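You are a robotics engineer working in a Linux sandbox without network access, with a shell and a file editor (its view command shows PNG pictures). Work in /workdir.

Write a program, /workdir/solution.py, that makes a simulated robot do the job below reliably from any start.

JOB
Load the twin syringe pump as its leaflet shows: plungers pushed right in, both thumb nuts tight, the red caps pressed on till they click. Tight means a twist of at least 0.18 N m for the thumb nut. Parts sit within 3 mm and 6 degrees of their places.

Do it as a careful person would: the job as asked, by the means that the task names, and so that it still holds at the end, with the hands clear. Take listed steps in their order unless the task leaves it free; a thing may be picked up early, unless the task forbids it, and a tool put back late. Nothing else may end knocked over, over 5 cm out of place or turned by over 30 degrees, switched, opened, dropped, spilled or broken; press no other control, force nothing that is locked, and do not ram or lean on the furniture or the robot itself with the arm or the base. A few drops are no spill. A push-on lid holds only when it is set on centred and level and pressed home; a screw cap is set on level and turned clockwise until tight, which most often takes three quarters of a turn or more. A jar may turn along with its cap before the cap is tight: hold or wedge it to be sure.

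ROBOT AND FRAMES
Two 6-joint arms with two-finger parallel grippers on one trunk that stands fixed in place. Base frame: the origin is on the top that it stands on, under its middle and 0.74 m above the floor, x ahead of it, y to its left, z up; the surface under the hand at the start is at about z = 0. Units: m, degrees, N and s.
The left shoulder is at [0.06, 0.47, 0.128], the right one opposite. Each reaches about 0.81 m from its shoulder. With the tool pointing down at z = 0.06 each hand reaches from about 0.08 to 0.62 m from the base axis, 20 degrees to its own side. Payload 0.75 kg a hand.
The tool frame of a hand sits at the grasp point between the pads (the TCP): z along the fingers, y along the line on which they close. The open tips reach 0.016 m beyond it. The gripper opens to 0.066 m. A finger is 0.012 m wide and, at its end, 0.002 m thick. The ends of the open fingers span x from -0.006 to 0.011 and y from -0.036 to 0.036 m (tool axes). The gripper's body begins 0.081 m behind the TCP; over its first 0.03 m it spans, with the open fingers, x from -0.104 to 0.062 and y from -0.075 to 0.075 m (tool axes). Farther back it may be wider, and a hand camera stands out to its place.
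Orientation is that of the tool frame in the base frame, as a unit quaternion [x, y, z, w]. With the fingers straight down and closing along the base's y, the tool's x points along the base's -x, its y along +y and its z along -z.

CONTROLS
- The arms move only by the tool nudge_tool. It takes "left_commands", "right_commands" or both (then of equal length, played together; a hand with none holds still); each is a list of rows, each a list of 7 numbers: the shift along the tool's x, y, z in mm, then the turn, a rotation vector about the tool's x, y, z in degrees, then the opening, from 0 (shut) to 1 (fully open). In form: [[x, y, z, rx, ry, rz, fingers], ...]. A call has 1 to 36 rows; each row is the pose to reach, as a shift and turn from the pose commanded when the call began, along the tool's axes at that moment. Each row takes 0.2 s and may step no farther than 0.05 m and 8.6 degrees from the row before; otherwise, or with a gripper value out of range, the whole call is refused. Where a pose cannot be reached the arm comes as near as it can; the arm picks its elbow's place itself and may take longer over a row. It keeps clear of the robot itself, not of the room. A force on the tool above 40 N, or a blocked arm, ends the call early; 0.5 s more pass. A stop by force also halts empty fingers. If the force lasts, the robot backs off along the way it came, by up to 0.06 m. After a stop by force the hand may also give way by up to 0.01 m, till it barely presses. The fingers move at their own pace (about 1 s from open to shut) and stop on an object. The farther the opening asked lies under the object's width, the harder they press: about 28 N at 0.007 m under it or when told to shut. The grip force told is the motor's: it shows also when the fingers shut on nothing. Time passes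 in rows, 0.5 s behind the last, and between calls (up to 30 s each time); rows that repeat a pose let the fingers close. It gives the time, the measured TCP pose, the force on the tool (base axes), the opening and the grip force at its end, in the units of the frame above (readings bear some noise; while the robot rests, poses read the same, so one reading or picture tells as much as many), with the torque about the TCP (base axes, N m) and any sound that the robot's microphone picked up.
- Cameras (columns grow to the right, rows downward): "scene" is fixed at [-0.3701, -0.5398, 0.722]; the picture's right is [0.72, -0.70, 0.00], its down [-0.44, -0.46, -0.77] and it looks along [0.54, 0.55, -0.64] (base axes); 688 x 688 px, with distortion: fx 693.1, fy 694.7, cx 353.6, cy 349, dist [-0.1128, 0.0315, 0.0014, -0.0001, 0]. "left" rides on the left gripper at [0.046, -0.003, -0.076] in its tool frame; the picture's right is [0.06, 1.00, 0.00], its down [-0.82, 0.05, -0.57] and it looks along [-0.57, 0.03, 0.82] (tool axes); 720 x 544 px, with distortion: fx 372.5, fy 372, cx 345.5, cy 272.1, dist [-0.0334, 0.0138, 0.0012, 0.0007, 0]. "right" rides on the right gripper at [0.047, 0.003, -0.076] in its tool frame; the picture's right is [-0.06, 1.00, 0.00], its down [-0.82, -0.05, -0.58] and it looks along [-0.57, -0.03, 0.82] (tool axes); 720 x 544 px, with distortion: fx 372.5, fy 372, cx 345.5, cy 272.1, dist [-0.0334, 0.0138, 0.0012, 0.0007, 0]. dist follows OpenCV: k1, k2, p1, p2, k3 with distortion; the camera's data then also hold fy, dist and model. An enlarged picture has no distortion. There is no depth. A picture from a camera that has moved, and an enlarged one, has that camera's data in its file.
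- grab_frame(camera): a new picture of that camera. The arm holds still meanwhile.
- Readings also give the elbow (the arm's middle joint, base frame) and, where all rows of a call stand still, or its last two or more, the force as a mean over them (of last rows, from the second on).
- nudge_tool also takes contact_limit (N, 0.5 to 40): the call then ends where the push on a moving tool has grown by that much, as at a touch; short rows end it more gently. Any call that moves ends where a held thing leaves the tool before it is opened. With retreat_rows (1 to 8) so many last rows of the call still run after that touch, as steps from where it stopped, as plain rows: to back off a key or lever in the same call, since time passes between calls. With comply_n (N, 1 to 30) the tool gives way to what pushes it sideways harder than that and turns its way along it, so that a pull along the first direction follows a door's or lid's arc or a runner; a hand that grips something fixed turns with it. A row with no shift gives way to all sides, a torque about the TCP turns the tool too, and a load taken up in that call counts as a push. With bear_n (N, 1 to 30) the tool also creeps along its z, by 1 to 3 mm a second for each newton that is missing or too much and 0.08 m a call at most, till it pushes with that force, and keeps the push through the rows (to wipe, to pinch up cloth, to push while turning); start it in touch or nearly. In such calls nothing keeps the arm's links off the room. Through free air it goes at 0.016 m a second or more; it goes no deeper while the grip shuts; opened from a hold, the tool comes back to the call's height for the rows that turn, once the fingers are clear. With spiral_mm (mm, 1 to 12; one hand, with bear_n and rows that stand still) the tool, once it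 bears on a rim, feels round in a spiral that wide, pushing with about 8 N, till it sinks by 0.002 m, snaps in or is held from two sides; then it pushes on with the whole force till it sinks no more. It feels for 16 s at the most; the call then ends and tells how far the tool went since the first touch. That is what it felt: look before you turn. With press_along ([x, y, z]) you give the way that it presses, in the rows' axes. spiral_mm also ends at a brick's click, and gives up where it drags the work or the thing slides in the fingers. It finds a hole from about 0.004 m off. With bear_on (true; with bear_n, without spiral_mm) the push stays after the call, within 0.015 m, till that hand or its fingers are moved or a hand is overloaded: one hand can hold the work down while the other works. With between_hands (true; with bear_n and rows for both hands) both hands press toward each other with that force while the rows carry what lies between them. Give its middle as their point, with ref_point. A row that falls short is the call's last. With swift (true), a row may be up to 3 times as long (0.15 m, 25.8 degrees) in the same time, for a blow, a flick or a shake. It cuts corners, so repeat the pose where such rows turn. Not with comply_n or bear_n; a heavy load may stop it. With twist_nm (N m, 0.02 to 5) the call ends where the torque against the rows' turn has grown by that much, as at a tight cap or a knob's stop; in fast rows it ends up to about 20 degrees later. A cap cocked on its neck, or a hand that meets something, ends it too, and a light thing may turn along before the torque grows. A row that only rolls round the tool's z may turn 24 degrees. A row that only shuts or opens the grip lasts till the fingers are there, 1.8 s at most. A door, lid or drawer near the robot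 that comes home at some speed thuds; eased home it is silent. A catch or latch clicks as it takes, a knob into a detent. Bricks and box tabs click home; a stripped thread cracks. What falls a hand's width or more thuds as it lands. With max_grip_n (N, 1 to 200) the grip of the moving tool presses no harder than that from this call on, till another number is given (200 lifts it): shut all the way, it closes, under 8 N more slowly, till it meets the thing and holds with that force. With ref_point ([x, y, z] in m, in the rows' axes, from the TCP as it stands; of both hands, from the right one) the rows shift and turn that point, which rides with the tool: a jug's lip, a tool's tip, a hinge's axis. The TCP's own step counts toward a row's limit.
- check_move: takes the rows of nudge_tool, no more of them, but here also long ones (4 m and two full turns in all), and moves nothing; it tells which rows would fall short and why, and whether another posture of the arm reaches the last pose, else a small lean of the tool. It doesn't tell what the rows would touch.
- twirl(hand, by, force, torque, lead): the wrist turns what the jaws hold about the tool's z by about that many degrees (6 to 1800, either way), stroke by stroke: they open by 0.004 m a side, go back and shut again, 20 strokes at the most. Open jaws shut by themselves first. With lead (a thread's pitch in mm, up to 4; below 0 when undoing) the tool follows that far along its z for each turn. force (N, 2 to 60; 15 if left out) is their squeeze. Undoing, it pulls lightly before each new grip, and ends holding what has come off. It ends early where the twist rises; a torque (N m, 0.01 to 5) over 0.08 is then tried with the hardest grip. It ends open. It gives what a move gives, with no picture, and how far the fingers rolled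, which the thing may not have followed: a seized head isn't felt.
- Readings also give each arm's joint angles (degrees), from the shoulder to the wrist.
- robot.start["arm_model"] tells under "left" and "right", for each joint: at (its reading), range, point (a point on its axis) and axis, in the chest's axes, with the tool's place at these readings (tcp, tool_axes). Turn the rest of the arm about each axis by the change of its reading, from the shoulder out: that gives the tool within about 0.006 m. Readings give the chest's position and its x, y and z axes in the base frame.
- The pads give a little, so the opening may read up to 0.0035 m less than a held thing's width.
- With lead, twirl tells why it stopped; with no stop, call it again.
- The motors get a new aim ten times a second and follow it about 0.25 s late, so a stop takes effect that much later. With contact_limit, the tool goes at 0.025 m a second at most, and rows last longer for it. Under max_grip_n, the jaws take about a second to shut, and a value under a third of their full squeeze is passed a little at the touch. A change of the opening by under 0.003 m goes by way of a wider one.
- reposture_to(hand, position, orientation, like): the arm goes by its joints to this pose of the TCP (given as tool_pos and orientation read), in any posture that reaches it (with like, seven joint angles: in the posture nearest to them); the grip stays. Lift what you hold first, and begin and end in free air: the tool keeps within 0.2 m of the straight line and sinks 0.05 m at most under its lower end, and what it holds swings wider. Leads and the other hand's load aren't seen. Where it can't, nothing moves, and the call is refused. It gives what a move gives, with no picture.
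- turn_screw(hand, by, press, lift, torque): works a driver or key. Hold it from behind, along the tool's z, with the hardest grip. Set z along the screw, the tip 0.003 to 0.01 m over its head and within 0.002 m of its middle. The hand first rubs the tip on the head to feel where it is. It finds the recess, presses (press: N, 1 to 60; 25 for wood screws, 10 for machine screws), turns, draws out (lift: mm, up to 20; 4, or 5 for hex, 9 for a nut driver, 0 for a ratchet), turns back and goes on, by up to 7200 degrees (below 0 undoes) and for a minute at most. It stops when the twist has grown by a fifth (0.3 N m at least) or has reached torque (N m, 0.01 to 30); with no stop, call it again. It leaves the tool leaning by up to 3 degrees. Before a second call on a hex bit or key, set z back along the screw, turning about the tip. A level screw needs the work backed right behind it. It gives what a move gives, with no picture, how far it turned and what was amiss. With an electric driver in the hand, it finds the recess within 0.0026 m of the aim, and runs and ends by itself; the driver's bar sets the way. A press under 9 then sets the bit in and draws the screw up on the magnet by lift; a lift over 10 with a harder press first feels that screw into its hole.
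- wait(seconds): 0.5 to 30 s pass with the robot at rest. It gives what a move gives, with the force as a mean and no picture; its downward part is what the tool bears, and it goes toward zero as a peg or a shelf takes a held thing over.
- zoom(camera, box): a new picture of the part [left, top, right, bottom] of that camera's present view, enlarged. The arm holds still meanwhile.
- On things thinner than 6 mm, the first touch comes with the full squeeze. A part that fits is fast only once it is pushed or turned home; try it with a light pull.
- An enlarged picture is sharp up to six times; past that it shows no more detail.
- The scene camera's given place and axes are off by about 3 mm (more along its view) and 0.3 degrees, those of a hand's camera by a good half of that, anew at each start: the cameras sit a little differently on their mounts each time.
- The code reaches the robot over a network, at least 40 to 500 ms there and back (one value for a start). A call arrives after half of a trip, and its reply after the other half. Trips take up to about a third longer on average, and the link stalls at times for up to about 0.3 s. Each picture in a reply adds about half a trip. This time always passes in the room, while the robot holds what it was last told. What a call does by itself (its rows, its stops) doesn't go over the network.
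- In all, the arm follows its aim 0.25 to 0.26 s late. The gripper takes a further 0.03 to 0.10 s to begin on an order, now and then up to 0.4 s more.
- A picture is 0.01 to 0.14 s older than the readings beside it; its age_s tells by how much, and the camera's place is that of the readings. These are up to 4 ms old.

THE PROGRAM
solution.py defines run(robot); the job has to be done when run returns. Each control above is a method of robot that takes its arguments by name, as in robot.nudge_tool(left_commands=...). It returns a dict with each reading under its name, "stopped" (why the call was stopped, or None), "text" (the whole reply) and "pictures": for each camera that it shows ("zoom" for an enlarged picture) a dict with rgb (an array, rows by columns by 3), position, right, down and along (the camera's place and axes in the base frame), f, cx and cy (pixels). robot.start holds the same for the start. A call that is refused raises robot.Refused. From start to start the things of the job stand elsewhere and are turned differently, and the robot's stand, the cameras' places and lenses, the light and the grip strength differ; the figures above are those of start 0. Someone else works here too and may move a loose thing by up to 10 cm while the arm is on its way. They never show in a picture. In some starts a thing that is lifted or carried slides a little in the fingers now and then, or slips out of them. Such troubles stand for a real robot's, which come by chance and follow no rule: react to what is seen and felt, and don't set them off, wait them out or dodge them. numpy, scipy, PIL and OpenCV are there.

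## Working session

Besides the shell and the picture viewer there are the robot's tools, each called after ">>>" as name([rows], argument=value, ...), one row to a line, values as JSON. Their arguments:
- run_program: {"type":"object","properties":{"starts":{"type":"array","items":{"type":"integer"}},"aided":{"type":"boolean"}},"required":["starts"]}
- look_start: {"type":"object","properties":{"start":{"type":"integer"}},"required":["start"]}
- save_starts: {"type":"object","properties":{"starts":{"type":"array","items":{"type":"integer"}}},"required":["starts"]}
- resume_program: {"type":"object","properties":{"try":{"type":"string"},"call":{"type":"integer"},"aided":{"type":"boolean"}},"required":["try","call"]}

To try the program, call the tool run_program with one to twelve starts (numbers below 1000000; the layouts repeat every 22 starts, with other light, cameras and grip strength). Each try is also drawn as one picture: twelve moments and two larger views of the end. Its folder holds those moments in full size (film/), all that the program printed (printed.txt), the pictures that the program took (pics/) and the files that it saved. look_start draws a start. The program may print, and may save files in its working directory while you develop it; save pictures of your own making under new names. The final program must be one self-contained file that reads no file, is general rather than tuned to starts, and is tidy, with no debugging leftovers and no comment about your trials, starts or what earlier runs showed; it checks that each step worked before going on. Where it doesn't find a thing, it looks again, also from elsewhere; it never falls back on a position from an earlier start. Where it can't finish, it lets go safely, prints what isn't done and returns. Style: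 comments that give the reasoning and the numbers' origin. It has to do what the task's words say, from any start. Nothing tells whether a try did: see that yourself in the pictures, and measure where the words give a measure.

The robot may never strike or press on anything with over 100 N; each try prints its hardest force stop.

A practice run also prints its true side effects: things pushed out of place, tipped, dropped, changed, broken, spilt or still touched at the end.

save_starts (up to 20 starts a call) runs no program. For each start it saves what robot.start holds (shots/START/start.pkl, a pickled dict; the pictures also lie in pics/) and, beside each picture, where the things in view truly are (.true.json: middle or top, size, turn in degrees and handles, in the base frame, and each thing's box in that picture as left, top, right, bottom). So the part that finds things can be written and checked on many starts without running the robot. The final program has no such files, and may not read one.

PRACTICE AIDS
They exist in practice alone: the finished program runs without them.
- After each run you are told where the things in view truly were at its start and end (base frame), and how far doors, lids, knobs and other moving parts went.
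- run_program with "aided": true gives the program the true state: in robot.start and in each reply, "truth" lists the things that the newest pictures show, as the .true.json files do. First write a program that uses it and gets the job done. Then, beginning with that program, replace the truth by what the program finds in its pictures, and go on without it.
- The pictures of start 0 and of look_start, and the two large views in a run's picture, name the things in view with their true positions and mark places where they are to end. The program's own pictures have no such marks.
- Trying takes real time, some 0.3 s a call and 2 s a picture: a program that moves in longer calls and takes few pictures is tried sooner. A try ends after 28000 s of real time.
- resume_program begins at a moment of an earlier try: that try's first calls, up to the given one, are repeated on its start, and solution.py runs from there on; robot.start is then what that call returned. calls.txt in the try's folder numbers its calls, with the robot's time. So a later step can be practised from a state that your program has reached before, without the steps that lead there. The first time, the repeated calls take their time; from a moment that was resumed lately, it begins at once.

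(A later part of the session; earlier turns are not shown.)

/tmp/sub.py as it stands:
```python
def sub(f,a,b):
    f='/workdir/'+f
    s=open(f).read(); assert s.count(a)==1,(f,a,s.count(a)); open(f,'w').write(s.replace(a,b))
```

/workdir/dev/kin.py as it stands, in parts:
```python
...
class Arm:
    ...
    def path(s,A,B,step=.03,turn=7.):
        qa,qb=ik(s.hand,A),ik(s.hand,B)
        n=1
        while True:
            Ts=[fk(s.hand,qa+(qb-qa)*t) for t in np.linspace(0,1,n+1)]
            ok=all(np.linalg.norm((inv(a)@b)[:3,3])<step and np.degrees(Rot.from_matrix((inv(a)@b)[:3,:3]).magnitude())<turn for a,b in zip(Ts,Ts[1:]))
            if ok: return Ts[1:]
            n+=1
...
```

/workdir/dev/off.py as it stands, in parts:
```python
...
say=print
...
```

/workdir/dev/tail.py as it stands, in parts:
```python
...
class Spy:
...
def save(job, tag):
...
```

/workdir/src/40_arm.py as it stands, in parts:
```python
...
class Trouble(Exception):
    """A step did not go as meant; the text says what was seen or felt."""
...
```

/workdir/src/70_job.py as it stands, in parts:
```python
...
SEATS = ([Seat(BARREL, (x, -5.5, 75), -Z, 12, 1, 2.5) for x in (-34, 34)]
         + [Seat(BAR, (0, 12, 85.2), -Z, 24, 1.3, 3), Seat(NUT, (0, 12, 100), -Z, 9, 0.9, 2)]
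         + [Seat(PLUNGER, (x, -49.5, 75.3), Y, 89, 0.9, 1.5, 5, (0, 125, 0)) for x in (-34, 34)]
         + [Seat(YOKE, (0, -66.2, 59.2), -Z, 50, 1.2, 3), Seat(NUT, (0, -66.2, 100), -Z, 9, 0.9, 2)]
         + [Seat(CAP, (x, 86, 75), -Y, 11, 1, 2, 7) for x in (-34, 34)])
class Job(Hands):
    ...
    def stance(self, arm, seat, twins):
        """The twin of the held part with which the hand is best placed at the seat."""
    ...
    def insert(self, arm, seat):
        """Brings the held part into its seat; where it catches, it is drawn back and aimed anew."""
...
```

```bash
cd /workdir && cat src/60_task.py
```

```text
# ----------------------------------------------------------------------------------------------
# Handling: taking a part up, bringing it to a pose, letting it go.
# ----------------------------------------------------------------------------------------------

class Hands:
    def __init__(self, robot):
        self.robot, self.world = robot, World(robot)

    def go(self, arm, pose):
        arm.travel(route(self.world, arm, pose))

    def park(self, arm):
        pose = tool_pose([0.33, arm.shoulder[1], 0.33], 0)
        if apart(arm.pose(), pose)[0] > 0.04:
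            self.go(arm, pose)

    def take_turn(self, arm):
        for other in self.world.arms:
            if other is not arm:
                self.park(other)

    def scan(self, eye, things, points=None):
        """One picture, searched for those of these things that are lost; true if none is left."""
        world = self.world
        picture = world.picture(eye, points, closest=6)
        world.match(picture, eye, world.landmarks)
        finder = Finder(world, picture, eye)
        return all([thing.found or finder.find(thing) for thing in things])

    def hover(self, point, distance):
        """Brings a free hand's camera over a point; gives that camera, if any can get there."""
        view = lookout(self.world, point, distance)
        if view:
            self.take_turn(view[0])
            view[0].grip(FULL_OPENING)
            self.go(*view)
            return view[0].eye

    def search(self, things, near=None):
        """Looks for lost things: where one was last, with the scene camera, then all over the table."""
        world = self.world

        def from_above(x, y, distance):
            eye = self.hover([x, y, 0.01], distance)
            return eye and self.scan(eye, things)
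        if near is not None and from_above(*near[:2], 0.27):
            return
        for arm in world.arms:
            self.park(arm)
        for y0, y1 in ((-500, 50), (-100, 450)) if world.known() else ((-500, 450),):
            if self.scan(world.scene, things, box('mat', -50, 480, y0, y1, 0, 60).corners):
                return
        # Till the leaflet is known, the hands stay higher than its top.
        distance = 0.33 if world.known(LEAFLET) else 0.42
        for y, x in itertools.product((-0.36, -0.18, 0, 0.18, 0.36), (0.28, 0.08)):
            if from_above(x, y, distance):
                return
        raise Trouble('not found: ' + ', '.join(thing.name for thing in things if not thing.found))

    def orient(self, eye, cap):
        """A cap's outline is the same either way round, but its groove lies 2 mm off its middle,
        toward the open end. True if the groove shows."""
        picture = self.world.picture(eye, apply(cap.pose(), CAP.corners), closest=4)
        if not self.world.match(picture, eye, [cap]):
            return False
        pose = inv(eye.pose()) @ cap.pose()
        facing = 6.5 * MM * unit(inv(pose)[:3, 3] * [1, 0, 1])
        offsets = np.arange(-3.5, 3.5, 0.1) * MM
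        rings = [rot(Y, a) @ facing + CAP.middle + np.outer(offsets, Y) for a in range(-40, 41, 10)]
        u = np.clip(picture.project(apply(pose, rings)) + 0.5, 0, picture.size - 1).astype(int)
        red = picture.rgb[u[..., 1], u[..., 0], 0].mean(0)
        say('groove', offsets[red.argmin()] * 1e3, red.min() / np.median(red))
        if offsets[red.argmin()] > 0:
            cap.put(cap.pose() @ shift(2 * CAP.middle) @ spin(Z, 180), spread(2, 3))
        return red.min() < 0.9 * np.median(red)

    def locate(self, parts):
        """Finds parts and confirms each in a further, closer picture: two views also fix its height."""
        world, doubtful, near = self.world, list(parts), None
        world.decoys, fresh = [], set()
        for _ in range(len(parts) + 6):
            lost = [part for part in doubtful if not part.found]
            if lost:
                self.search(lost, near)
                fresh.update(lost)
            part = doubtful[0]
            near = part.middle()
            eye = self.hover(near, 0.2)
            if eye is None:
                raise Trouble(f'the {part.name} lies out of reach')
            picture = world.picture(eye)
            world.match(picture, eye, world.landmarks)
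            for other in list(doubtful):
                seen = apply(inv(eye.pose()), other.middle())
                if np.linalg.norm(seen) < 0.3 and picture.shows(picture.project(seen), 40):
                    other.loosen(lying(other.pose(), 1.5, 2, 1))
                    if world.match(picture, eye, [other]) and (other.shape is not CAP or self.orient(eye, other)):
                        doubtful.remove(other)
            if not doubtful:
                return
            if part in doubtful:
                part.lose()
                if not Finder(world, picture, eye).find(part) and part in fresh:
                    world.decoys.append(near)
                fresh.add(part)
        raise Trouble(f'the {doubtful[0].name} does not show clearly')

    def survey(self):
        world = self.world
        for arm in world.arms:
            arm.grip(FULL_OPENING)
            arm.travel(sweep(arm, [arm.angles, raised(arm, arm.angles, max(0.33 - arm.pose()[2, 3], 0.01))]))
        for arm in world.arms:
            self.park(arm)
            world.calibrate(arm)
        self.search(world.things[:3])
        world.mat_end = world.pump.middle()[1] - 0.62  # the pump stands that far from it
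        self.locate(world.things[3:])

    def see(self, arm, thing, *landmarks):
        """Looks at a thing with a hand's camera; true if it and the first landmark are where expected."""
        points = None if landmarks else apply(thing.pose(), thing.shape.corners)
        # A pinch lets a part slide between the pads and pivot on them: mostly a little, at times far.
        for slide in (1, 6) if thing is arm.load else (0,):
            own = adjoint(inv(thing.local))
            thing.loosen(own @ spread([1, 0.1, 1], [0.2, 2, 0.2]) @ own.T * slide ** 2)
            seen = self.world.look(arm.eye, [thing, *landmarks], points, closest=1.3)
            if thing in seen:
                break
        return all(one in seen for one in (thing, *landmarks[:1]))

    def check(self, arm, thing, *landmarks):
        expected = thing.pose()
        if not self.see(arm, thing, *landmarks):
            names = ' and the '.join(one.name for one in (thing, *landmarks[:1]))
            raise Trouble(f'the picture does not show the {names} as expected')
        if apart(expected, thing.pose())[1] > 120:
            raise Trouble(f'the {thing.name} is the other way round than it seemed')

    def reach(self, part, hold):
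        """Brings the open fingers round a part, looking at it three times on the way down."""
        arm, arm.width = hold.arm, part.shape.widths[hold.grip]

        def tool(height):
            return shift(height * Z) @ part.pose() @ hold.twin @ part.shape.grips[hold.grip]
        self.take_turn(arm)
        arm.grip(hold.opening)
        self.go(arm, tool(0.055))
        for height, within in ((0.055, 8 * MM), (0.022, (hold.opening - arm.width) / 8), (0, 1 * MM)):
            arm.settle(tool(height), within)
            self.check(arm, part)
        arm.settle(tool(0), 1 * MM)

    def pick(self, part, hold):
        arm = hold.arm
        self.reach(part, hold)
        arm.grip(0)
        arm.load, arm.source = part, part.pose()
        # As the pads shut they may turn it and it may pivot on them, but it hardly rolls between them.
        own = adjoint(frame((inv(part.pose() @ hold.twin) @ arm.pose())[:3, :3]))
        part.put(part.pose() @ hold.twin, own @ spread(1.5, [0.8, 2, 2]) @ own.T, arm)
        if not arm.holding():
            raise Trouble(f'the fingers have not closed on the {part.name}')

    def lift(self, arm):
        arm.travel(arm.line(shift(0.05 * Z) @ arm.pose(), 8 * MM))
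        self.check(arm, arm.load)
        say('held', arm.load.local[:3, 3] * 1e3, arm.opening, arm.reply[arm.name + '_finger_force'])

    def let_go(self, arm):
        part, arm.load = arm.load, None
        part.put(part.pose(), spread(1.5, 2))
        arm.grip(arm.width + LOOSE)

    def withdraw(self, arm):
        arm.travel(arm.line(shift(0.045 * Z) @ arm.pose(), 8 * MM))

    def lay_down(self, arm, wanted):
        """Lowers the held part till something bears it, at the wanted pose or on a free spot near it."""
        part = arm.load
        for _ in range(3):
            tool, held = set_aside(self.world, arm, wanted), part.local
            self.go(arm, shift(0.045 * Z) @ tool)
            self.check(arm, part)
            if apart(held, part.local)[1] < 4:  # else it has pivoted on the way
                break
        tool = tool @ held @ inv(part.local)
        for height in (0.028, 0.012):
            arm.travel(arm.line(shift(height * Z) @ tool))
        arm.push(shift(-0.008 * Z) @ tool, -Z, 6, apply(part.local, part.shape.middle))
        self.let_go(arm)
        if abs(arm.pose()[2, 1]) > 0.3:  # one finger is under the part: it has to slide out
            arm.travel(arm.line(arm.pose() @ shift(-0.02 * Z)))
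        self.withdraw(arm)

    def fetch(self, part, seat, approach):
        """Gets a part into a hand that can bring it to its seat, by way of the table if need be."""
        for _ in range(6):
            hold, spot = plan(self.world, part, seat, approach, movable=True)
            if hold is None:
                raise Trouble(f'no hand can take the {part.name} as it lies')
            self.pick(part, hold)
            self.lift(hold.arm)
            if spot is None:
                return hold.arm
            self.lay_down(hold.arm, spot)
            if not self.see(hold.arm, part):
                self.locate([part])
        raise Trouble(f'the {part.name} does not come to lie as a hand needs it')

    def free(self, arm):
        """Empties a hand after some trouble, and takes it up and away."""
        if arm.load and arm.holding():
            self.lay_down(arm, arm.source)
        elif arm.load:
            self.let_go(arm)
        elif arm.fingers == 0:
            arm.grip(arm.opening + LOOSE)
        if arm.pose()[2, 3] < 0.15:
            self.withdraw(arm)

    def recover(self, parts):
        """Finds out how things stand after some trouble with these parts."""
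        world = self.world
        for arm in world.arms:
            self.free(arm)
        for arm in world.arms:
            self.park(arm)
        picture = world.picture(world.scene, box('mat', -50, 480, -500, 450, 0, 60).corners)
        seen = world.match(picture, world.scene, world.landmarks)
        for landmark in world.landmarks:
            if landmark not in seen:
                near = landmark.middle() if landmark.found else None
                landmark.lose()
                self.search([landmark], near)
        self.locate(parts)
```

```bash
cd /workdir && cat src/70_job.py dev/tail.py dev/x1.py dev/x3.py dev/r.py
```

```text
# ----------------------------------------------------------------------------------------------
# The job, in the leaflet's order.
# ----------------------------------------------------------------------------------------------

class Seat:
    """A part's place on the pump, in mm in the pump's frame, and how the part gets there.

    It goes in along `way`, led by its point `nose`. At `gap` short of the place it is still 3 to
    4 mm clear of everything. It has to be aimed to within `fit`, may be pushed with `force` (N),
    and is home when it is seen less than `slack` short: caught on anything, it would be more.
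    """

    def __init__(self, shape, place, way, gap, fit, slack, force=10, nose=(0, 0, 0)):
        self.shape, self.pose, self.way, self.force = shape, shift(np.array(place) * MM), way, force
        self.gap, self.fit, self.slack, self.nose = gap * MM, fit * MM, slack * MM, np.array(nose) * MM


# A nut drops over its stud's pilot to a height of 100 mm, and is tight 6 mm further down.
NUT_TRAVEL = 5.8 * MM
TIGHT_TWIST = 0.28  # N m: the 0.18 that is asked, and three times the scatter of the wrist's reading
SEATS = ([Seat(BARREL, (x, -5.5, 75), -Z, 12, 1, 2.5) for x in (-34, 34)]
         + [Seat(BAR, (0, 12, 85.2), -Z, 24, 1.3, 3), Seat(NUT, (0, 12, 100), -Z, 9, 0.9, 2)]
         + [Seat(PLUNGER, (x, -49.5, 75.3), Y, 89, 0.9, 1.5, 5, (0, 125, 0)) for x in (-34, 34)]
         + [Seat(YOKE, (0, -66.2, 59.2), -Z, 50, 1.2, 3), Seat(NUT, (0, -66.2, 100), -Z, 9, 0.9, 2)]
         + [Seat(CAP, (x, 86, 75), -Y, 11, 1, 2, 7) for x in (-34, 34)])


class Job(Hands):
    def __init__(self, robot):
        super().__init__(robot)
        self.done, self.troubled, self.troubles = [], None, collections.Counter()

    def goal(self, seat, short=0.0):
        return self.world.pump.pose() @ shift(-seat.way * short) @ seat.pose

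    def approach(self, seat):
        """Shifts from a seat at which the hand has to be free: on its way in, and up from there."""
        way = self.world.pump.pose()[:3, :3] @ seat.way
        return [-way * short for short in (0, seat.gap / 2, seat.gap + 0.03)] + [0.03 * Z]

    def offset(self, part, seat):
        """How far a part's middle is short of its place, and how far to the side of it."""
        offset = apply(inv(self.goal(seat)), part.middle()) - part.shape.middle
        return -offset @ seat.way, np.linalg.norm(np.cross(offset, seat.way))

    def engaged(self, part, seat):
        """Whether a part is on its way into a seat, so that it can only go in or out along it."""
        short, aside = self.offset(part, seat)
        return -0.01 < short < seat.gap - 3 * MM and aside < 5 * MM

    def stance(self, arm, seat, twins):
        """The twin of the held part with which the hand is best placed at the seat."""
        part = arm.load
        tools = self.goal(seat) @ twins @ inv(part.local)
        cost = stances(arm, Room(self.world, part), tools, arm.width + 0.002, self.approach(seat))
        if not np.isfinite(cost.min()):
            raise Trouble(f'the {part.name} sits in the hand so that it cannot go to its place')
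        return twins[cost.argmin()]

    def aim(self, arm, seat, twin, landmarks):
        """Brings the held part to the mouth of its seat, by looks and moves."""
        part, nose = arm.load, apply(inv(twin), seat.nose)
        way = self.goal(seat)[:3, :3] @ seat.way
        # A run-up in one direction takes the play out of the joints.
        for extra, within in [(20, 5 * MM), (9, 3 * MM)] + [(0, 0.85 * seat.fit)] * 5:
            def goal():
                return self.goal(seat, seat.gap + extra * MM) @ twin @ inv(part.local)
            arm.settle(goal(), within, apply(part.local, nose), way)
            # The fingers hide much of the pump: one poor picture of it is no reason to give up.
            if not self.see(arm, part, *landmarks) and extra < 20:
                self.check(arm, part, *landmarks)
            self.stance(arm, seat, [twin])
            miss = arm.miss(goal(), apply(part.local, nose), way)
            say('align', miss / MM, step_between(goal(), arm.pose())[3:] * 57.3)
            if not extra and np.linalg.norm(miss) < seat.fit and apart(goal(), arm.pose())[1] < 1.5:
                return

    def drive(self, arm, seat, twin, landmarks):
        """Pushes the held part on into its seat, while that gains ground. True if it is home."""
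        part, way = arm.load, self.goal(seat)[:3, :3] @ seat.way
        short = self.offset(part, seat)[0]
        # The first stretch goes straight on as it was aimed; after that the seat guides the part.
        past = 4 * MM if seat.way[1] else 1 * MM  # what goes in downward needs no pressing
        goal = shift(way * min(short + past, 0.06)) @ arm.pose()
        while True:
            before, arm.sounds = short, []
            left = arm.push(goal, way, seat.force, apply(part.local @ inv(twin), seat.nose))
            if arm.sounds[-1:] == ['snap']:
                return True
            self.check(arm, part, *landmarks)
            short, aside = self.offset(part, seat)
            say('  == pushed left %.1f short %.1f aside %.1f' % (left / MM, short / MM, aside / MM))
            if short < seat.slack and aside < 4 * MM and seat.shape is not CAP:
                return True
            if before - short < 2 * MM:
                return False
            goal = self.goal(seat, -4 * MM) @ twin @ inv(part.local)

    def insert(self, arm, seat):
        """Brings the held part into its seat; where it catches, it is drawn back and aimed anew."""
        part, way = arm.load, self.goal(seat)[:3, :3] @ seat.way
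        # Plungers and caps go onto a barrel, which has some play in its saddles.
        landmarks = [self.world.pump] + [barrel for barrel in self.world.known(BARREL)
                                         if seat.way[1] and self.offset(barrel, seat)[1] < 0.01]
        twin = self.stance(arm, seat, part.shape.twins)
        if not self.engaged(part, seat):
            self.go(arm, self.goal(seat, seat.gap + 0.035) @ twin @ inv(part.local))
        for _ in range(4):
            home = False
            try:
                if not self.engaged(part, seat):
                    self.aim(arm, seat, twin, landmarks)
                home = self.drive(arm, seat, twin, landmarks)
                if home:
                    return
            finally:
                if not home and arm.holding():
                    back = seat.gap + 0.03 - self.offset(part, seat)[0]
                    arm.travel(arm.line(shift(-way * back) @ arm.pose(), 5 * MM))
        raise Trouble(f'the {part.name} does not go into its place')

    def tighten(self, arm, nut, seat):
        """Screws a nut down its stud in strokes of the wrist, taking a new grip for each."""
        running, twists = [], [0]
        for _ in range(14):
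            arm.roll(-158 - arm.angles[5])
            running += [arm.roll(3) for _ in range(1 if running else 3)]
            nut.loosen(spread([0.1, 0.1, 1], 0.1))
            self.check(arm, nut, self.world.pump)
            height, tool = self.offset(nut, seat)[0], arm.pose()
            say('stroke', height * 1e3, self.offset(nut, seat)[1] * 1e3)
            upright = frame(turn_onto(tool[:3, 2], -Z) @ tool[:3, :3], self.goal(seat, height + 0.02)[:3, 3])
            arm.settle(upright, 1 * MM, 0.012 * Z, Z)
            arm.grip(0, squeeze=26)  # the pads then slip at 0.4 N m, which spares the thread
            # The twist can rise by 0.3 N m in 18 degrees, and slipping pads would walk the pump away.
            stride = 156 if height > 2.3 * MM - NUT_TRAVEL and max(twists) < 0.15 else 20
            twists = [0, 0]
            while arm.angles[5] < 150 and min(twists[-2:]) < TIGHT_TWIST and sum(np.array(twists) > 0.23) < 8:
                step = stride if twists[-1] < 0.1 else np.clip((TIGHT_TWIST - twists[-1]) / 0.008, 4, 20)
                twists.append(arm.roll(min(step, 156 - arm.angles[5])) - np.mean(running))
            say(np.mean(running), np.round(twists, 2).tolist())
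            arm.grip(arm.width + LOOSE)
            if min(twists[-2:]) >= TIGHT_TWIST or sum(np.array(twists) > 0.23) >= 8:
                return
        raise Trouble('the thumb nut does not get tight')

    def install(self, part, seat):
        pump, goal, approach = self.world.pump, self.goal(seat), self.approach(seat)
        if self.engaged(part, seat):
            hold, _ = plan(self.world, part, goal, approach, movable=False)
            if hold is None:
                raise Trouble(f'no hand can get at the {part.name} in its place')
            arm = hold.arm
            # A nut may be on its thread already: it must not be pulled at.
            (self.reach if seat.shape is NUT else self.pick)(part, hold)
        else:
            arm = self.fetch(part, goal, approach)
        if arm.load:
            self.insert(arm, seat)
            self.let_go(arm)
        part.put(part.pose(), spread(1.5, 2), pump)
        if seat.shape is NUT:
            self.tighten(arm, part, seat)
        self.withdraw(arm)
        self.check(arm, part, pump)
        short, aside = self.offset(part, seat)
        say('  == released', part.name, short * 1e3, aside * 1e3, arm.sounds)
        short += NUT_TRAVEL * (seat.shape is NUT)
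        if seat.shape is CAP and arm.sounds[-1:] != ['snap']:
            raise Trouble('the cap has popped off its catch again')
        if short > seat.slack + 0.5 * MM or aside > 3.5 * MM:
            raise Trouble(f'the {part.name} is {np.hypot(short, aside) / MM:.0f} mm off its place')

    def choose(self, seat):
        """The part for a seat: one that is in it already, else the least troubled, else the nearest."""
        def rank(part):
            if not part.found:
                return True, self.troubles[part], 1
            return (not self.engaged(part, seat), self.troubles[part],
                    np.linalg.norm(part.middle() - self.goal(seat)[:3, 3]))
        return min((part for part in self.world.things if part.shape is seat.shape and part not in self.done), key=rank)

    def review(self, part):
        """Looks at things anew after trouble with a part. Till the bar is on, the barrels lie loose."""
        loose = self.done[:] if len(self.done) < 3 else []
        if part.found:
            part.put(part.pose(), spread(1.5, 2), part.parent if part.parent in self.world.arms else None)
        self.recover([part] + loose)
        for barrel, seat in zip(loose, SEATS):
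            if np.abs(self.offset(barrel, seat)).max() > 4 * MM:
                self.done = self.done[:SEATS.index(seat)]
            else:
                barrel.put(barrel.pose(), spread(1.5, 2), self.world.pump)

    def step(self):
        """Fills the next seat. After trouble it looks at things anew, and may go on with a like part."""
        part = self.troubled
        try:
            if part:
                self.review(part)
            seat = SEATS[len(self.done)]
            part = self.choose(seat)
            if not part.found:
                self.locate([part])
            self.install(part, seat)
            self.done.append(part)
            self.troubled = None
        except Trouble as trouble:
            say('TROUBLE', trouble)
            self.troubles[part] += 1
            if self.troubles[part] > 7:
                raise
            print(f'trying again: {trouble}')
            self.troubled = part

    def work(self):
        self.survey()
        while len(self.done) < len(SEATS):
            self.step()

    def finish(self):
        for arm in self.world.arms:
            try:
                self.free(arm)
                self.park(arm)
            except Trouble as trouble:
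                print(f'the {arm.name} hand is not clear: {trouble}')


def run(robot):
    job = Job(robot)
    try:
        job.work()
    except Trouble as trouble:
        print(f'giving up: {trouble}')
    job.finish()
    for seat in SEATS[len(job.done):]:
        print(f'not done: {seat.shape.name}')

# ======================================================================= DEV TAIL
import sys, os, time, pickle
sys.path.insert(0, '/workdir/dev')
np.set_printoptions(precision=1, suppress=True, linewidth=170)
DEV = dict(calls=0, pic=0, t0=time.time(), fit=None, quiet=False)
def say(*a):
    with open('log.txt', 'a') as o: print('[%d]' % DEV['calls'], *a, file=o)
class Spy:
    def __init__(s, robot): s._r = robot; s.start = robot.start; s.Refused = robot.Refused
    def __getattr__(s, n):
        f = getattr(s._r, n)
        def g(**k):
            r = f(**k); DEV['calls'] += 1; DEV['last'] = r
            with open('replies.txt', 'a') as o: o.write('--- %d %s %s\n%s\n' % (DEV['calls'], n, {a: b for a, b in k.items() if 'commands' not in a}, r['text']))
            if r.get('stopped'): say('STOPPED', n, r['stopped'])
            for l in r['text'].split('\n'):
                if 'sound' in l or 'heard' in l: say('SOUND', l)
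            return r
        return g
def draw(fit, gap=3):
    pic = fit.picture; im = pic.rgb.copy(); im[pic.hidden > 0] = im[pic.hidden > 0] // 4 * 3 + np.uint8([20, 0, 20])
    try:
        e = Edges(pic, fit.placed(), list(range(len(fit.things))), gap); u, _ = fit.linearise(e)
        for p, s in zip(u, e.signed): cv2.circle(im, tuple(np.round(p).astype(int)), 0, (255, 0, 255) if s else (0, 255, 255), 1)
    except Exception as x: pass
    return im
U6 = np.r_[1e3, 1e3, 1e3, 57.3, 57.3, 57.3]
_fit, _match, _picture = World.fit, World.match, World.picture
def fit_(s, *a, **k):
    r = _fit(s, *a, **k); DEV['fit'] = r[0]; DEV['fits'].append((r[0], [t.name for t in a[2]])); return r
def picture_(s, eye, *a, **k):
    p = _picture(s, eye, *a, **k); os.makedirs('v', exist_ok=True)
    DEV['shot'] = DEV['last']['pictures']['zoom']
    return p
def match_(s, picture, eye, things, *a, **k):
    DEV['fits'] = []; t = time.time(); b = {x: inv(eye.pose()) @ x.pose() for x in s.known()}; e0 = eye.pose()
    seen = _match(s, picture, eye, things, *a, **k)
    txt = ' | '.join(' '.join('%s %.2f/%d' % (n[:5], f.support[i], f.count[i]) for i, n in enumerate(names)) for f, names in DEV['fits'])
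    say('look', eye.name, txt, 'cam', step_between(e0, eye.pose()) * U6, '%.1fs' % (time.time() - t))
    if DEV['fits']: cv2.imwrite('v/%04d.jpg' % DEV['calls'], draw(DEV['fit'])[..., ::-1], [cv2.IMWRITE_JPEG_QUALITY, 92])
    with open('v/%04d.pkl' % DEV['calls'], 'wb') as o:
        sh = {k: v for k, v in DEV['shot'].items() if k != 'rgb'}
        pickle.dump(dict(shot=sh, jpg=cv2.imencode('.jpg', picture.rgb[..., ::-1], [cv2.IMWRITE_JPEG_QUALITY, 97, cv2.IMWRITE_JPEG_SAMPLING_FACTOR, cv2.IMWRITE_JPEG_SAMPLING_FACTOR_444])[1], eye=eye.name, cam=eye.pose(), mount=eye.local,
            opening=eye.parent.opening if eye.parent else None, angles=eye.parent.angles if eye.parent else None,
            things=[(x.name, inv(eye.pose()) @ x.pose(), b.get(x), x in seen, x.parent.name if x.parent else None) for x in s.known()]), o)
    return seen
DEV['fits'] = []
World.fit, World.match, World.picture = fit_, match_, picture_
SHAPES = {k: v for k, v in globals().items() if isinstance(v, Shape)}
CLASSES = {k: v for k, v in globals().items() if isinstance(v, type) and v.__module__ == Shape.__module__}
def save(job, tag):
    class P(pickle.Pickler):
        def persistent_id(s, o):
            if isinstance(o, Spy): return 'robot'
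            if isinstance(o, Shape): return [k for k, v in SHAPES.items() if v is o][0]
            if isinstance(o, type) and CLASSES.get(o.__name__) is o: return 'class ' + o.__name__
    os.makedirs('ck', exist_ok=True)
    w = job.world
    for a in w.arms: a.reply = {k: v for k, v in a.reply.items() if k != 'pictures'}
    with open('ck/%d.pkl' % DEV['calls'], 'wb') as o: P(o).dump((job, {k: v for k, v in w.robot.start.items()} if not os.path.exists('ck/start') else None))
    if not os.path.exists('ck/start'): open('ck/start', 'w').write(str(DEV['calls']))
    say('CHECKPOINT', tag)
def load(path, robot):
    class U(pickle.Unpickler):
        def persistent_load(s, k): return robot if k == 'robot' else CLASSES[k[6:]] if k.startswith('class ') else SHAPES[k]
    d = os.path.dirname(path)
    robot.start = U(open(d + '/' + open(d + '/start').read() + '.pkl', 'rb')).load()[1]
    DEV['calls'] = int(os.path.basename(path)[:-4])
    job = U(open(path, 'rb')).load()[0]
    for o, d in [(job, dict(troubled=None, troubles=collections.Counter())), (job.world, dict(decoys=[], mat_end=job.world.pump.middle()[1] - .62))] + [(a, dict(width=None, source=None)) for a in job.world.arms]:
        for k, v in d.items():
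            if not hasattr(o, k): setattr(o, k, v)
    return job
def truth_init(w, tr):
    def put(shape, T, d): [t for t in w.things if t.shape is shape and not t.found][0].put(T, d)
    bs = [np.array(t['centre']) for t in tr if t['name'] == 'syringe barrel']
    for t in tr:
        c = np.array(t['centre']); n = t['name']
        if n == 'syringe pump': put(PUMP, shift(c * [1, 1, 0] + [0, 0, .007]), spread([1, 1, .1], [.05, .05, .3]))
        if n == 'syringe barrel': put(BARREL, shift(c - [0, .0495, 0]), spread([1, 1, 1], [1, .1, 1]))
        if n == 'plunger': put(PLUNGER, shift(c - [0, .0625, 0]), spread([1, 1, 1], [1, .1, 1]))
        if n == 'tip cap': put(CAP, shift(c - [0, .011, 0]), spread([1, 1, 1], [1, .1, 1]))
        if n == 'thumb nut': put(NUT, shift(c - [0, 0, .007]), spread(1, [1 + t['tilt'], 1 + t['tilt'], .1]))
        if n == 'clamp bar': put(BAR, frame(rot(Z, t['yaw'] + 90), c - [0, 0, .0045]), spread(1, 1 + t['tilt']))
        if n == 'pusher yoke': put(YOKE, frame(rot(Z, t['yaw'] + 90), c) @ shift([0, -.007, -.0175]), spread(1, 1 + t['tilt']))
    put(BOARD, shift(np.mean(bs, 0) * [1, 1, 0] + [.055, -.091, 0]), spread([2, 2, .1], [.05, .05, 1.5]))

_send=Arm.send
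def send_(s,aims,**k):
    aims=list(aims); b=(s.aim,s.angles); r=_send(s,aims,**k)
    w=np.r_[s.reply[s.name+'_force'],s.reply[s.name+'_ft_torque']]
    with open('joints.pkl','ab') as o: pickle.dump(dict(call=DEV['calls'],arm=s.name,aim0=b[0],q0=b[1],aims=np.array(aims),q=s.angles,tau=-np.degrees(s.jacobian(np.zeros(3)).T@w),load=s.load and s.load.name,stop=r,tag=DEV.get('tag')),o)
    return r
Arm.send=send_
def status(job,thing,tag=''):
    T=inv(job.world.pump.pose())@thing.pose(); say('  ==',tag,thing.name,T[:3,3]*1e3,'y',T[:3,1]*57.3,'z',T[:3,2]*57.3)
def S(*p): return shift(np.array(p)*MM)
def begin(robot):
    job=Job(Spy(robot)); job.survey(); return job
def snap(job,eye,points,closest):
    job.world.match(job.world.picture(eye,points,closest),eye,[])
_run=run; _step=Job.step
def step_(s):
    save(s,'seat %d %s'%(len(s.done),SEATS[len(s.done)].shape.name)); _step(s)
Job.step=step_
def run(robot):
    try: _run(Spy(robot))
    except Exception:
        import traceback; say('CRASH',traceback.format_exc()); raise
    say('END')
import sys,glob,re
for d in sorted(glob.glob('/workdir/runs/%s*'%sys.argv[1])):
    L=open(d+'/log.txt').read().split('\n'); out=[]
    for l in L:
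        if 'CHECKPOINT' in l: out.append('\n  '+re.sub('CHECKPOINT seat ','',l))
        elif '== released' in l: w=l.split(); k=[i for i,x in enumerate(w) if re.match(r'-?\d+\.\d',x)]; out.append('ok(%.1f,%.1f)'%(float(w[k[0]]),float(w[k[1]])))
        elif '== pushed' in l: w=l.split(); out.append('p%s/%s'%(w[-3],w[-1]))
        elif ' held ' in l: out.append('H')
        elif 'stroke' in l: out.append('s')
        elif 'SOUND' in l: out.append('<%s>'%l.split('heard:')[-1].strip())
        elif 'TROUBLE' in l or 'STOPPED' in l or 'CRASH' in l or 'END' in l: out.append(l[:150])
    print(d.split('/')[-1],' '.join(out))
    p=open(d+'/printed.txt').read().strip()
    if p: print('   PRINTED',p[-500:].replace('\n',' | '))
```

```bash
cd /workdir && python - <<'E'
import sys; sys.path.insert(0,'dev')
from sub import sub
sub('src/70_job.py',"self.stance(arm, seat, [twin])","self.stance(arm, seat, twin[None])")
E
cat > dev/x3.py <<'E'
_run=run; _step=Job.step
CAP_TROUBLES=5
def step_(s):
    if sum(s.troubles.values())>=CAP_TROUBLES: raise Trouble('dev cap')
    save(s,'seat %d %s'%(len(s.done),SEATS[len(s.done)].shape.name)); _step(s)
Job.step=step_
def run(robot):
    try: _run(Spy(robot))
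    except Exception:
        import traceback; say('CRASH',traceback.format_exc()); raise
    say('END')
E
./build.sh dev/x1.py dev/x3.py && cat dev/off.py dev/lib.py && cat /tmp/t.py | head -40; ls runs | tail -8; df -h . | tail -1
```

```text
import glob,os
os.environ['OMP_NUM_THREADS']='1'
for f in sorted(glob.glob('/workdir/src/[0-9]*.py'))+['/workdir/dev/tail.py','/workdir/dev/x1.py']: exec(compile(open(f).read(),f,'exec'))
say=print
class NoRobot: start=None; Refused=Exception
def ck(run,n): return load(glob.glob(f'/workdir/runs/{run}*/ck/{n}.pkl')[0],Spy(NoRobot()))
import pickle,sys,time,glob,json,os
sys.path.insert(0,'/workdir/dev')
for f in sorted(glob.glob('/workdir/src/[0-9]*.py')): exec(compile(open(f).read(),f,'exec'))
from sheet import sheet
np.set_printoptions(precision=2,suppress=True,linewidth=170)
def draw(fit,chosen=None,gap=3):
    pic=fit.picture; im=pic.rgb.copy(); im[pic.hidden>0]=im[pic.hidden>0]//4*3+np.uint8([20,0,20])
    try:
        e=Edges(pic,fit.placed(),chosen or list(range(len(fit.things))),gap); u,_=fit.linearise(e)
        for p,s in zip(u,e.signed): cv2.circle(im,tuple(np.round(p).astype(int)),0,(255,0,255) if s else (0,255,255),1)
    except Exception as x: pass
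    return im
class Fake:
    def __init__(s,start): s.start=start
def truth_init(w,tr):
    used=set()
    def put(shape,T,d):
        t=[t for t in w.things if t.shape is shape and not t.found][0]; t.put(T,d)
    bs=[np.array(t['centre']) for t in tr if t['name']=='syringe barrel']
    for t in tr:
        c=np.array(t['centre']); n=t['name']
        if n=='syringe pump': put(PUMP,shift(c*[1,1,0]+[0,0,.007]),spread([1,1,.1],[.05,.05,.3]))
        if n=='syringe barrel': put(BARREL,shift(c-[0,.0495,0]),spread([1,1,1],[1,.1,1]))
        if n=='plunger': put(PLUNGER,shift(c-[0,.0625,0]),spread([1,1,1],[1,.1,1]))
        if n=='tip cap': put(CAP,shift(c-[0,.011,0]),spread([1,1,1],[1,.1,1]))
        if n=='thumb nut': put(NUT,shift(c-[0,0,.007]),spread(1,[1+t['tilt'],1+t['tilt'],.1]))
        if n=='clamp bar': put(BAR,frame(rot(Z,t['yaw']+90),c-[0,0,.0045]),spread(1,1+t['tilt']))
        if n=='pusher yoke': put(YOKE,frame(rot(Z,t['yaw']+90),c)@shift([0,-.007,-.0175]),spread(1,1+t['tilt']))
    put(BOARD,shift(np.mean(bs,0)*[1,1,0]+[.055,-.091,0]),spread([2,2,.1],[.05,.05,1.5]))
exec(open('/workdir/dev/off.py').read())
job=ck('033_start1',117); w=job.world
for k in (2,3,4,6,7,8):
    seat=SEATS[k]; t=time.time(); plan(w,job.choose(seat),job.goal(seat),job.approach(seat),True); print('%.1fs'%(time.time()-t))
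seat=SEATS[2]; bar=w.known(BAR)[0]
bar.put(S(174,-22,0)@spin(Z,-7)@BAR.rests[0],spread(1,1)); t=time.time(); print(plan(w,bar,job.goal(seat),job.approach(seat),True)[0],time.time()-t)
for k in (2,3,6,8):
    seat=SEATS[k]; p=job.choose(seat); old=p.pose()
    for r,rest in enumerate(p.shape.rests):
        p.put(S(200,-300,9.7)@spin(Z,30)@rest,spread(1,1)); t=time.time(); h=plan(w,p,job.goal(seat),job.approach(seat),True)[0]; print('   rest',r,h is not None,'%.1fs'%(time.time()-t))
    p.put(old,spread(1,1))
034_start3
034_start4
034_start5
034_start6
035_start1
035_start5
035_start6
035_start7
/dev/vda        252G  3.2G   79G   4% /
```

>>> run_program(starts=[6,1,0,3], aided=true)

```text
start 6: the program ran to its end; ended at 637 s after 278 calls; force stops 0; side effects: none; picture: runs/036_start6/film.png
truly, at the start (base frame, m): syringe pump middle [0.18, 0.12, 0.056], turned -90.0 degrees; syringe barrel middle [0.089, -0.131, 0.029], turned -92.0 degrees; plunger middle [0.194, -0.13, 0.029], turned -81.0 degrees; syringe barrel middle [0.139, -0.129, 0.029], turned -91.0 degrees; plunger middle [0.244, -0.129, 0.029], turned -65.0 degrees; clamp bar middle [-0.01, -0.182, 0.005], turned -76.0 degrees; pusher yoke middle [0.249, -0.395, 0.025], turned 51.0 degrees; tip cap middle [0.092, -0.242, 0.029], turned 2.0 degrees; thumb nut middle [0.189, -0.228, 0.017], turned 13.0 degrees; tip cap middle [0.137, -0.241, 0.029], turned 2.0 degrees; thumb nut middle [0.297, -0.178, 0.007], turned 17.0 degrees; parts board middle [0.171, -0.22, 0.013], turned -88.0 degrees; yellow collection tube middle [0.267, -0.552, 0.043], turned -90.0 degrees; blue collection tube middle [0.311, -0.552, 0.043], turned -90.0 degrees; red collection tube middle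 [0.355, -0.552, 0.043], turned -90.0 degrees; extraction cartridge middle [0.269, -0.599, 0.043], turned -90.0 degrees
truly, at the end (base frame, m): syringe pump middle [0.18, 0.12, 0.056], turned -90.0 degrees; syringe barrel middle [0.214, 0.163, 0.082], turned -90.0 degrees; plunger middle [0.194, -0.13, 0.029], turned -68.0 degrees; syringe barrel middle [0.146, 0.163, 0.082], turned -88.0 degrees; plunger middle [0.244, -0.129, 0.029], turned -65.0 degrees; clamp bar middle [0.181, 0.131, 0.096], turned 90.0 degrees; pusher yoke middle [0.249, -0.395, 0.025], turned 51.0 degrees; tip cap middle [0.092, -0.242, 0.029], turned 2.0 degrees; thumb nut middle [0.112, -0.038, 0.007], turned 43.0 degrees; tip cap middle [0.137, -0.241, 0.029], turned 2.0 degrees; thumb nut middle [0.297, -0.178, 0.007], turned 17.0 degrees; blue collection tube middle [0.311, -0.552, 0.043], turned -90.0 degrees; red collection tube middle [0.355, -0.552, 0.043], turned -90.0 degrees; extraction cartridge middle [0.313, -0.599, 0.043], turned -90.0 degrees; extraction cartridge middle [0.355, -0.598, 0.043], turned -90.0 degrees; yellow collection tube middle [0.267, -0.552, 0.043], turned -90.0 degrees
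trying again: the picture does not show the thumb nut as expected
trying again: the picture does not show the thumb nut as expected
trying again: the picture does not show the thumb nut as expected
trying again: the picture does not show the thumb nut as expected
trying again: the picture does not show the thumb nut as expected
giving up: dev cap
not done: thumb nut
not done: plunger
not done: plunger
not done: yoke
not done: thumb nut
not done: cap
not done: cap

start 1: the program ran to its end; ended at 1609 s after 830 calls; force stops 0; side effects: none; picture: runs/036_start1/film.png
truly, at the start (base frame, m): syringe pump middle [0.18, 0.12, 0.056], turned -90.0 degrees; syringe barrel middle [0.08, -0.114, 0.029], turned -96.0 degrees; plunger middle [0.185, -0.117, 0.029], turned -102.0 degrees; syringe barrel middle [0.13, -0.114, 0.029], turned -94.0 degrees; plunger middle [0.235, -0.117, 0.029], turned -87.0 degrees; clamp bar middle [0.065, -0.335, 0.015], turned 134.0 degrees; pusher yoke middle [0.221, -0.421, 0.017], turned 69.0 degrees; tip cap middle [0.08, -0.225, 0.029], turned 0.0 degrees; thumb nut middle [0.168, -0.226, 0.017], turned -76.0 degrees; tip cap middle [0.125, -0.225, 0.029], turned 0.0 degrees; thumb nut middle [0.326, -0.27, 0.007], turned 10.0 degrees; green collection tube middle [0.399, -0.552, 0.043], turned -90.0 degrees; red collection tube middle [0.355, -0.552, 0.043], turned -90.0 degrees; vacuum gauge middle [0.449, -0.552, 0.03], turned -90.0 degrees; extraction cartridge middle [0.399, -0.6, 0.043], turned -90.0 degrees; blue collection tube middle [0.311, -0.552, 0.043], turned -90.0 degrees
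truly, at the end (base frame, m): syringe pump middle [0.18, 0.12, 0.056], turned -90.0 degrees; syringe barrel middle [0.214, 0.164, 0.082], turned -93.0 degrees; plunger middle [0.146, 0.132, 0.081], turned -90.0 degrees; syringe barrel middle [0.146, 0.164, 0.082], turned -92.0 degrees; plunger middle [0.214, 0.132, 0.081], turned -178.0 degrees; clamp bar middle [0.181, 0.132, 0.096], turned 90.0 degrees; pusher yoke middle [0.179, 0.061, 0.083], turned -90.0 degrees; tip cap middle [0.214, 0.216, 0.082], turned 0.0 degrees; thumb nut middle [0.18, 0.132, 0.107], turned -106.0 degrees; tip cap middle [0.146, 0.217, 0.082], turned 0.0 degrees; thumb nut middle [0.18, 0.054, 0.108], turned 50.0 degrees; blue collection tube middle [0.311, -0.552, 0.043], turned -90.0 degrees; red collection tube middle [0.355, -0.552, 0.043], turned -90.0 degrees; yellow collection tube middle [0.267, -0.552, 0.043], turned -90.0 degrees; extraction cartridge middle [0.313, -0.599, 0.043], turned -90.0 degrees; extraction cartridge middle [0.355, -0.598, 0.043], turned -90.0 degrees
trying again: the fingers have not closed on the cap

start 0: the program ran to its end; ended at 423 s after 205 calls; force stops 0; side effects: none; picture: runs/036_start0/film.png
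truly, at the start (base frame, m): syringe pump middle [0.18, 0.12, 0.056], turned -90.0 degrees; syringe barrel middle [0.08, -0.114, 0.029], turned -95.0 degrees; plunger middle [0.185, -0.116, 0.029], turned -94.0 degrees; syringe barrel middle [0.13, -0.113, 0.029], turned -93.0 degrees; plunger middle [0.235, -0.116, 0.029], turned -78.0 degrees; clamp bar middle [-0.011, -0.247, 0.005], turned -135.0 degrees; pusher yoke middle [0.332, -0.216, 0.017], turned 94.0 degrees; tip cap middle [0.08, -0.225, 0.029], turned 0.0 degrees; thumb nut middle [0.161, -0.234, 0.017], turned -99.0 degrees; tip cap middle [0.125, -0.225, 0.029], turned 0.0 degrees; thumb nut middle [0.256, -0.271, 0.017], turned 79.0 degrees; green collection tube middle [0.399, -0.552, 0.043], turned -90.0 degrees; red collection tube middle [0.355, -0.552, 0.043], turned -90.0 degrees; vacuum gauge middle [0.449, -0.552, 0.03], turned -90.0 degrees; blue collection tube middle [0.311, -0.552, 0.043], turned -90.0 degrees; extraction cartridge middle [0.399, -0.6, 0.043], turned -90.0 degrees
truly, at the end (base frame, m): syringe pump middle [0.18, 0.12, 0.056], turned -90.0 degrees; syringe barrel middle [0.214, 0.164, 0.082], turned -180.0 degrees; plunger middle [0.185, -0.116, 0.029], turned -84.0 degrees; syringe barrel middle [0.146, 0.164, 0.082], turned -177.0 degrees; plunger middle [0.235, -0.116, 0.029], turned -64.0 degrees; clamp bar middle [0.306, 0.003, 0.005], turned -174.0 degrees; pusher yoke middle [0.332, -0.216, 0.017], turned 94.0 degrees; tip cap middle [0.08, -0.225, 0.029], turned 0.0 degrees; thumb nut middle [0.161, -0.234, 0.017], turned -99.0 degrees; tip cap middle [0.125, -0.225, 0.029], turned 0.0 degrees; thumb nut middle [0.256, -0.271, 0.017], turned 79.0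 degrees; blue collection tube middle [0.311, -0.552, 0.043], turned -90.0 degrees; red collection tube middle [0.355, -0.552, 0.043], turned -90.0 degrees; yellow collection tube middle [0.267, -0.552, 0.043], turned -90.0 degrees; extraction cartridge middle [0.313, -0.599, 0.043], turned -90.0 degrees; extraction cartridge middle [0.355, -0.598, 0.043], turned -90.0 degrees
trying again: the picture does not show the clamp bar as expected
trying again: the left arm was stopped on its way: stopped in row 8 (left hand): the held thing left the tool; the commanded pose is now the measured one
trying again: the picture does not show the clamp bar as expected
trying again: the picture does not show the clamp bar as expected
trying again: the picture does not show the clamp bar as expected
giving up: dev cap
not done: clamp bar
not done: thumb nut
not done: plunger
not done: plunger
not done: yoke
not done: thumb nut
not done: cap
not done: cap

start 3: the program ran to its end; ended at 1102 s after 597 calls; force stops 2, the hardest at 43 N; side effects: none; picture: runs/036_start3/film.png
truly, at the start (base frame, m): syringe pump middle [0.18, 0.12, 0.056], turned -90.0 degrees; syringe barrel middle [0.084, -0.107, 0.029], turned -94.0 degrees; plunger middle [0.189, -0.109, 0.029], turned -89.0 degrees; syringe barrel middle [0.134, -0.107, 0.029], turned -92.0 degrees; plunger middle [0.239, -0.109, 0.029], turned -70.0 degrees; clamp bar middle [0.096, -0.285, 0.015], turned -57.0 degrees; pusher yoke middle [0.238, -0.377, 0.025], turned -126.0 degrees; tip cap middle [0.084, -0.218, 0.029], turned 0.0 degrees; thumb nut middle [0.189, -0.218, 0.017], turned 90.0 degrees; tip cap middle [0.129, -0.218, 0.029], turned 0.0 degrees; thumb nut middle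 [0.269, -0.239, 0.017], turned -164.0 degrees; yellow collection tube middle [0.267, -0.552, 0.043], turned -90.0 degrees; blue collection tube middle [0.311, -0.552, 0.043], turned -90.0 degrees; red collection tube middle [0.355, -0.552, 0.043], turned -90.0 degrees; extraction cartridge middle [0.269, -0.599, 0.043], turned -90.0 degrees; extraction cartridge middle [0.313, -0.599, 0.043], turned -90.0 degrees
truly, at the end (base frame, m): syringe pump middle [0.189, 0.141, 0.056], turned -93.0 degrees; syringe barrel middle [0.226, 0.182, 0.082], turned -116.0 degrees; plunger middle [0.189, -0.109, 0.029], turned -67.0 degrees; syringe barrel middle [0.158, 0.186, 0.082], turned -94.0 degrees; plunger middle [0.239, -0.109, 0.029], turned -66.0 degrees; clamp bar middle [0.19, 0.152, 0.096], turned 87.0 degrees; pusher yoke middle [0.238, -0.377, 0.025], turned -126.0 degrees; tip cap middle [0.084, -0.218, 0.029], turned 0.0 degrees; thumb nut middle [0.29, 0.063, 0.007], turned 153.0 degrees; tip cap middle [0.129, -0.218, 0.029], turned 0.0 degrees; thumb nut middle [0.19, 0.153, 0.107], turned 179.0 degrees; blue collection tube middle [0.311, -0.552, 0.043], turned -90.0 degrees; red collection tube middle [0.355, -0.552, 0.043], turned -90.0 degrees; extraction cartridge middle [0.313, -0.599, 0.043], turned -90.0 degrees; yellow collection tube middle [0.267, -0.552, 0.043], turned -90.0 degrees; extraction cartridge middle [0.355, -0.598, 0.043], turned -90.0 degrees
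trying again: the picture does not show the thumb nut as expected
trying again: the left arm was stopped on its way: stopped in row 4 (left hand): the force on the tool passed its limit at 41 N (the readings are from after the stop); the commanded pose is now the measured one
trying again: the left arm was stopped on its way: stopped in row 5 (left hand): the force on the tool passed its limit at 43 N (the readings are from after the stop); the commanded pose is now the measured one
trying again: the picture does not show the thumb nut and the pump as expected
trying again: not found: thumb nut
giving up: dev cap
not done: thumb nut
not done: plunger
not done: plunger
not done: yoke
not done: thumb nut
not done: cap
not done: cap
```

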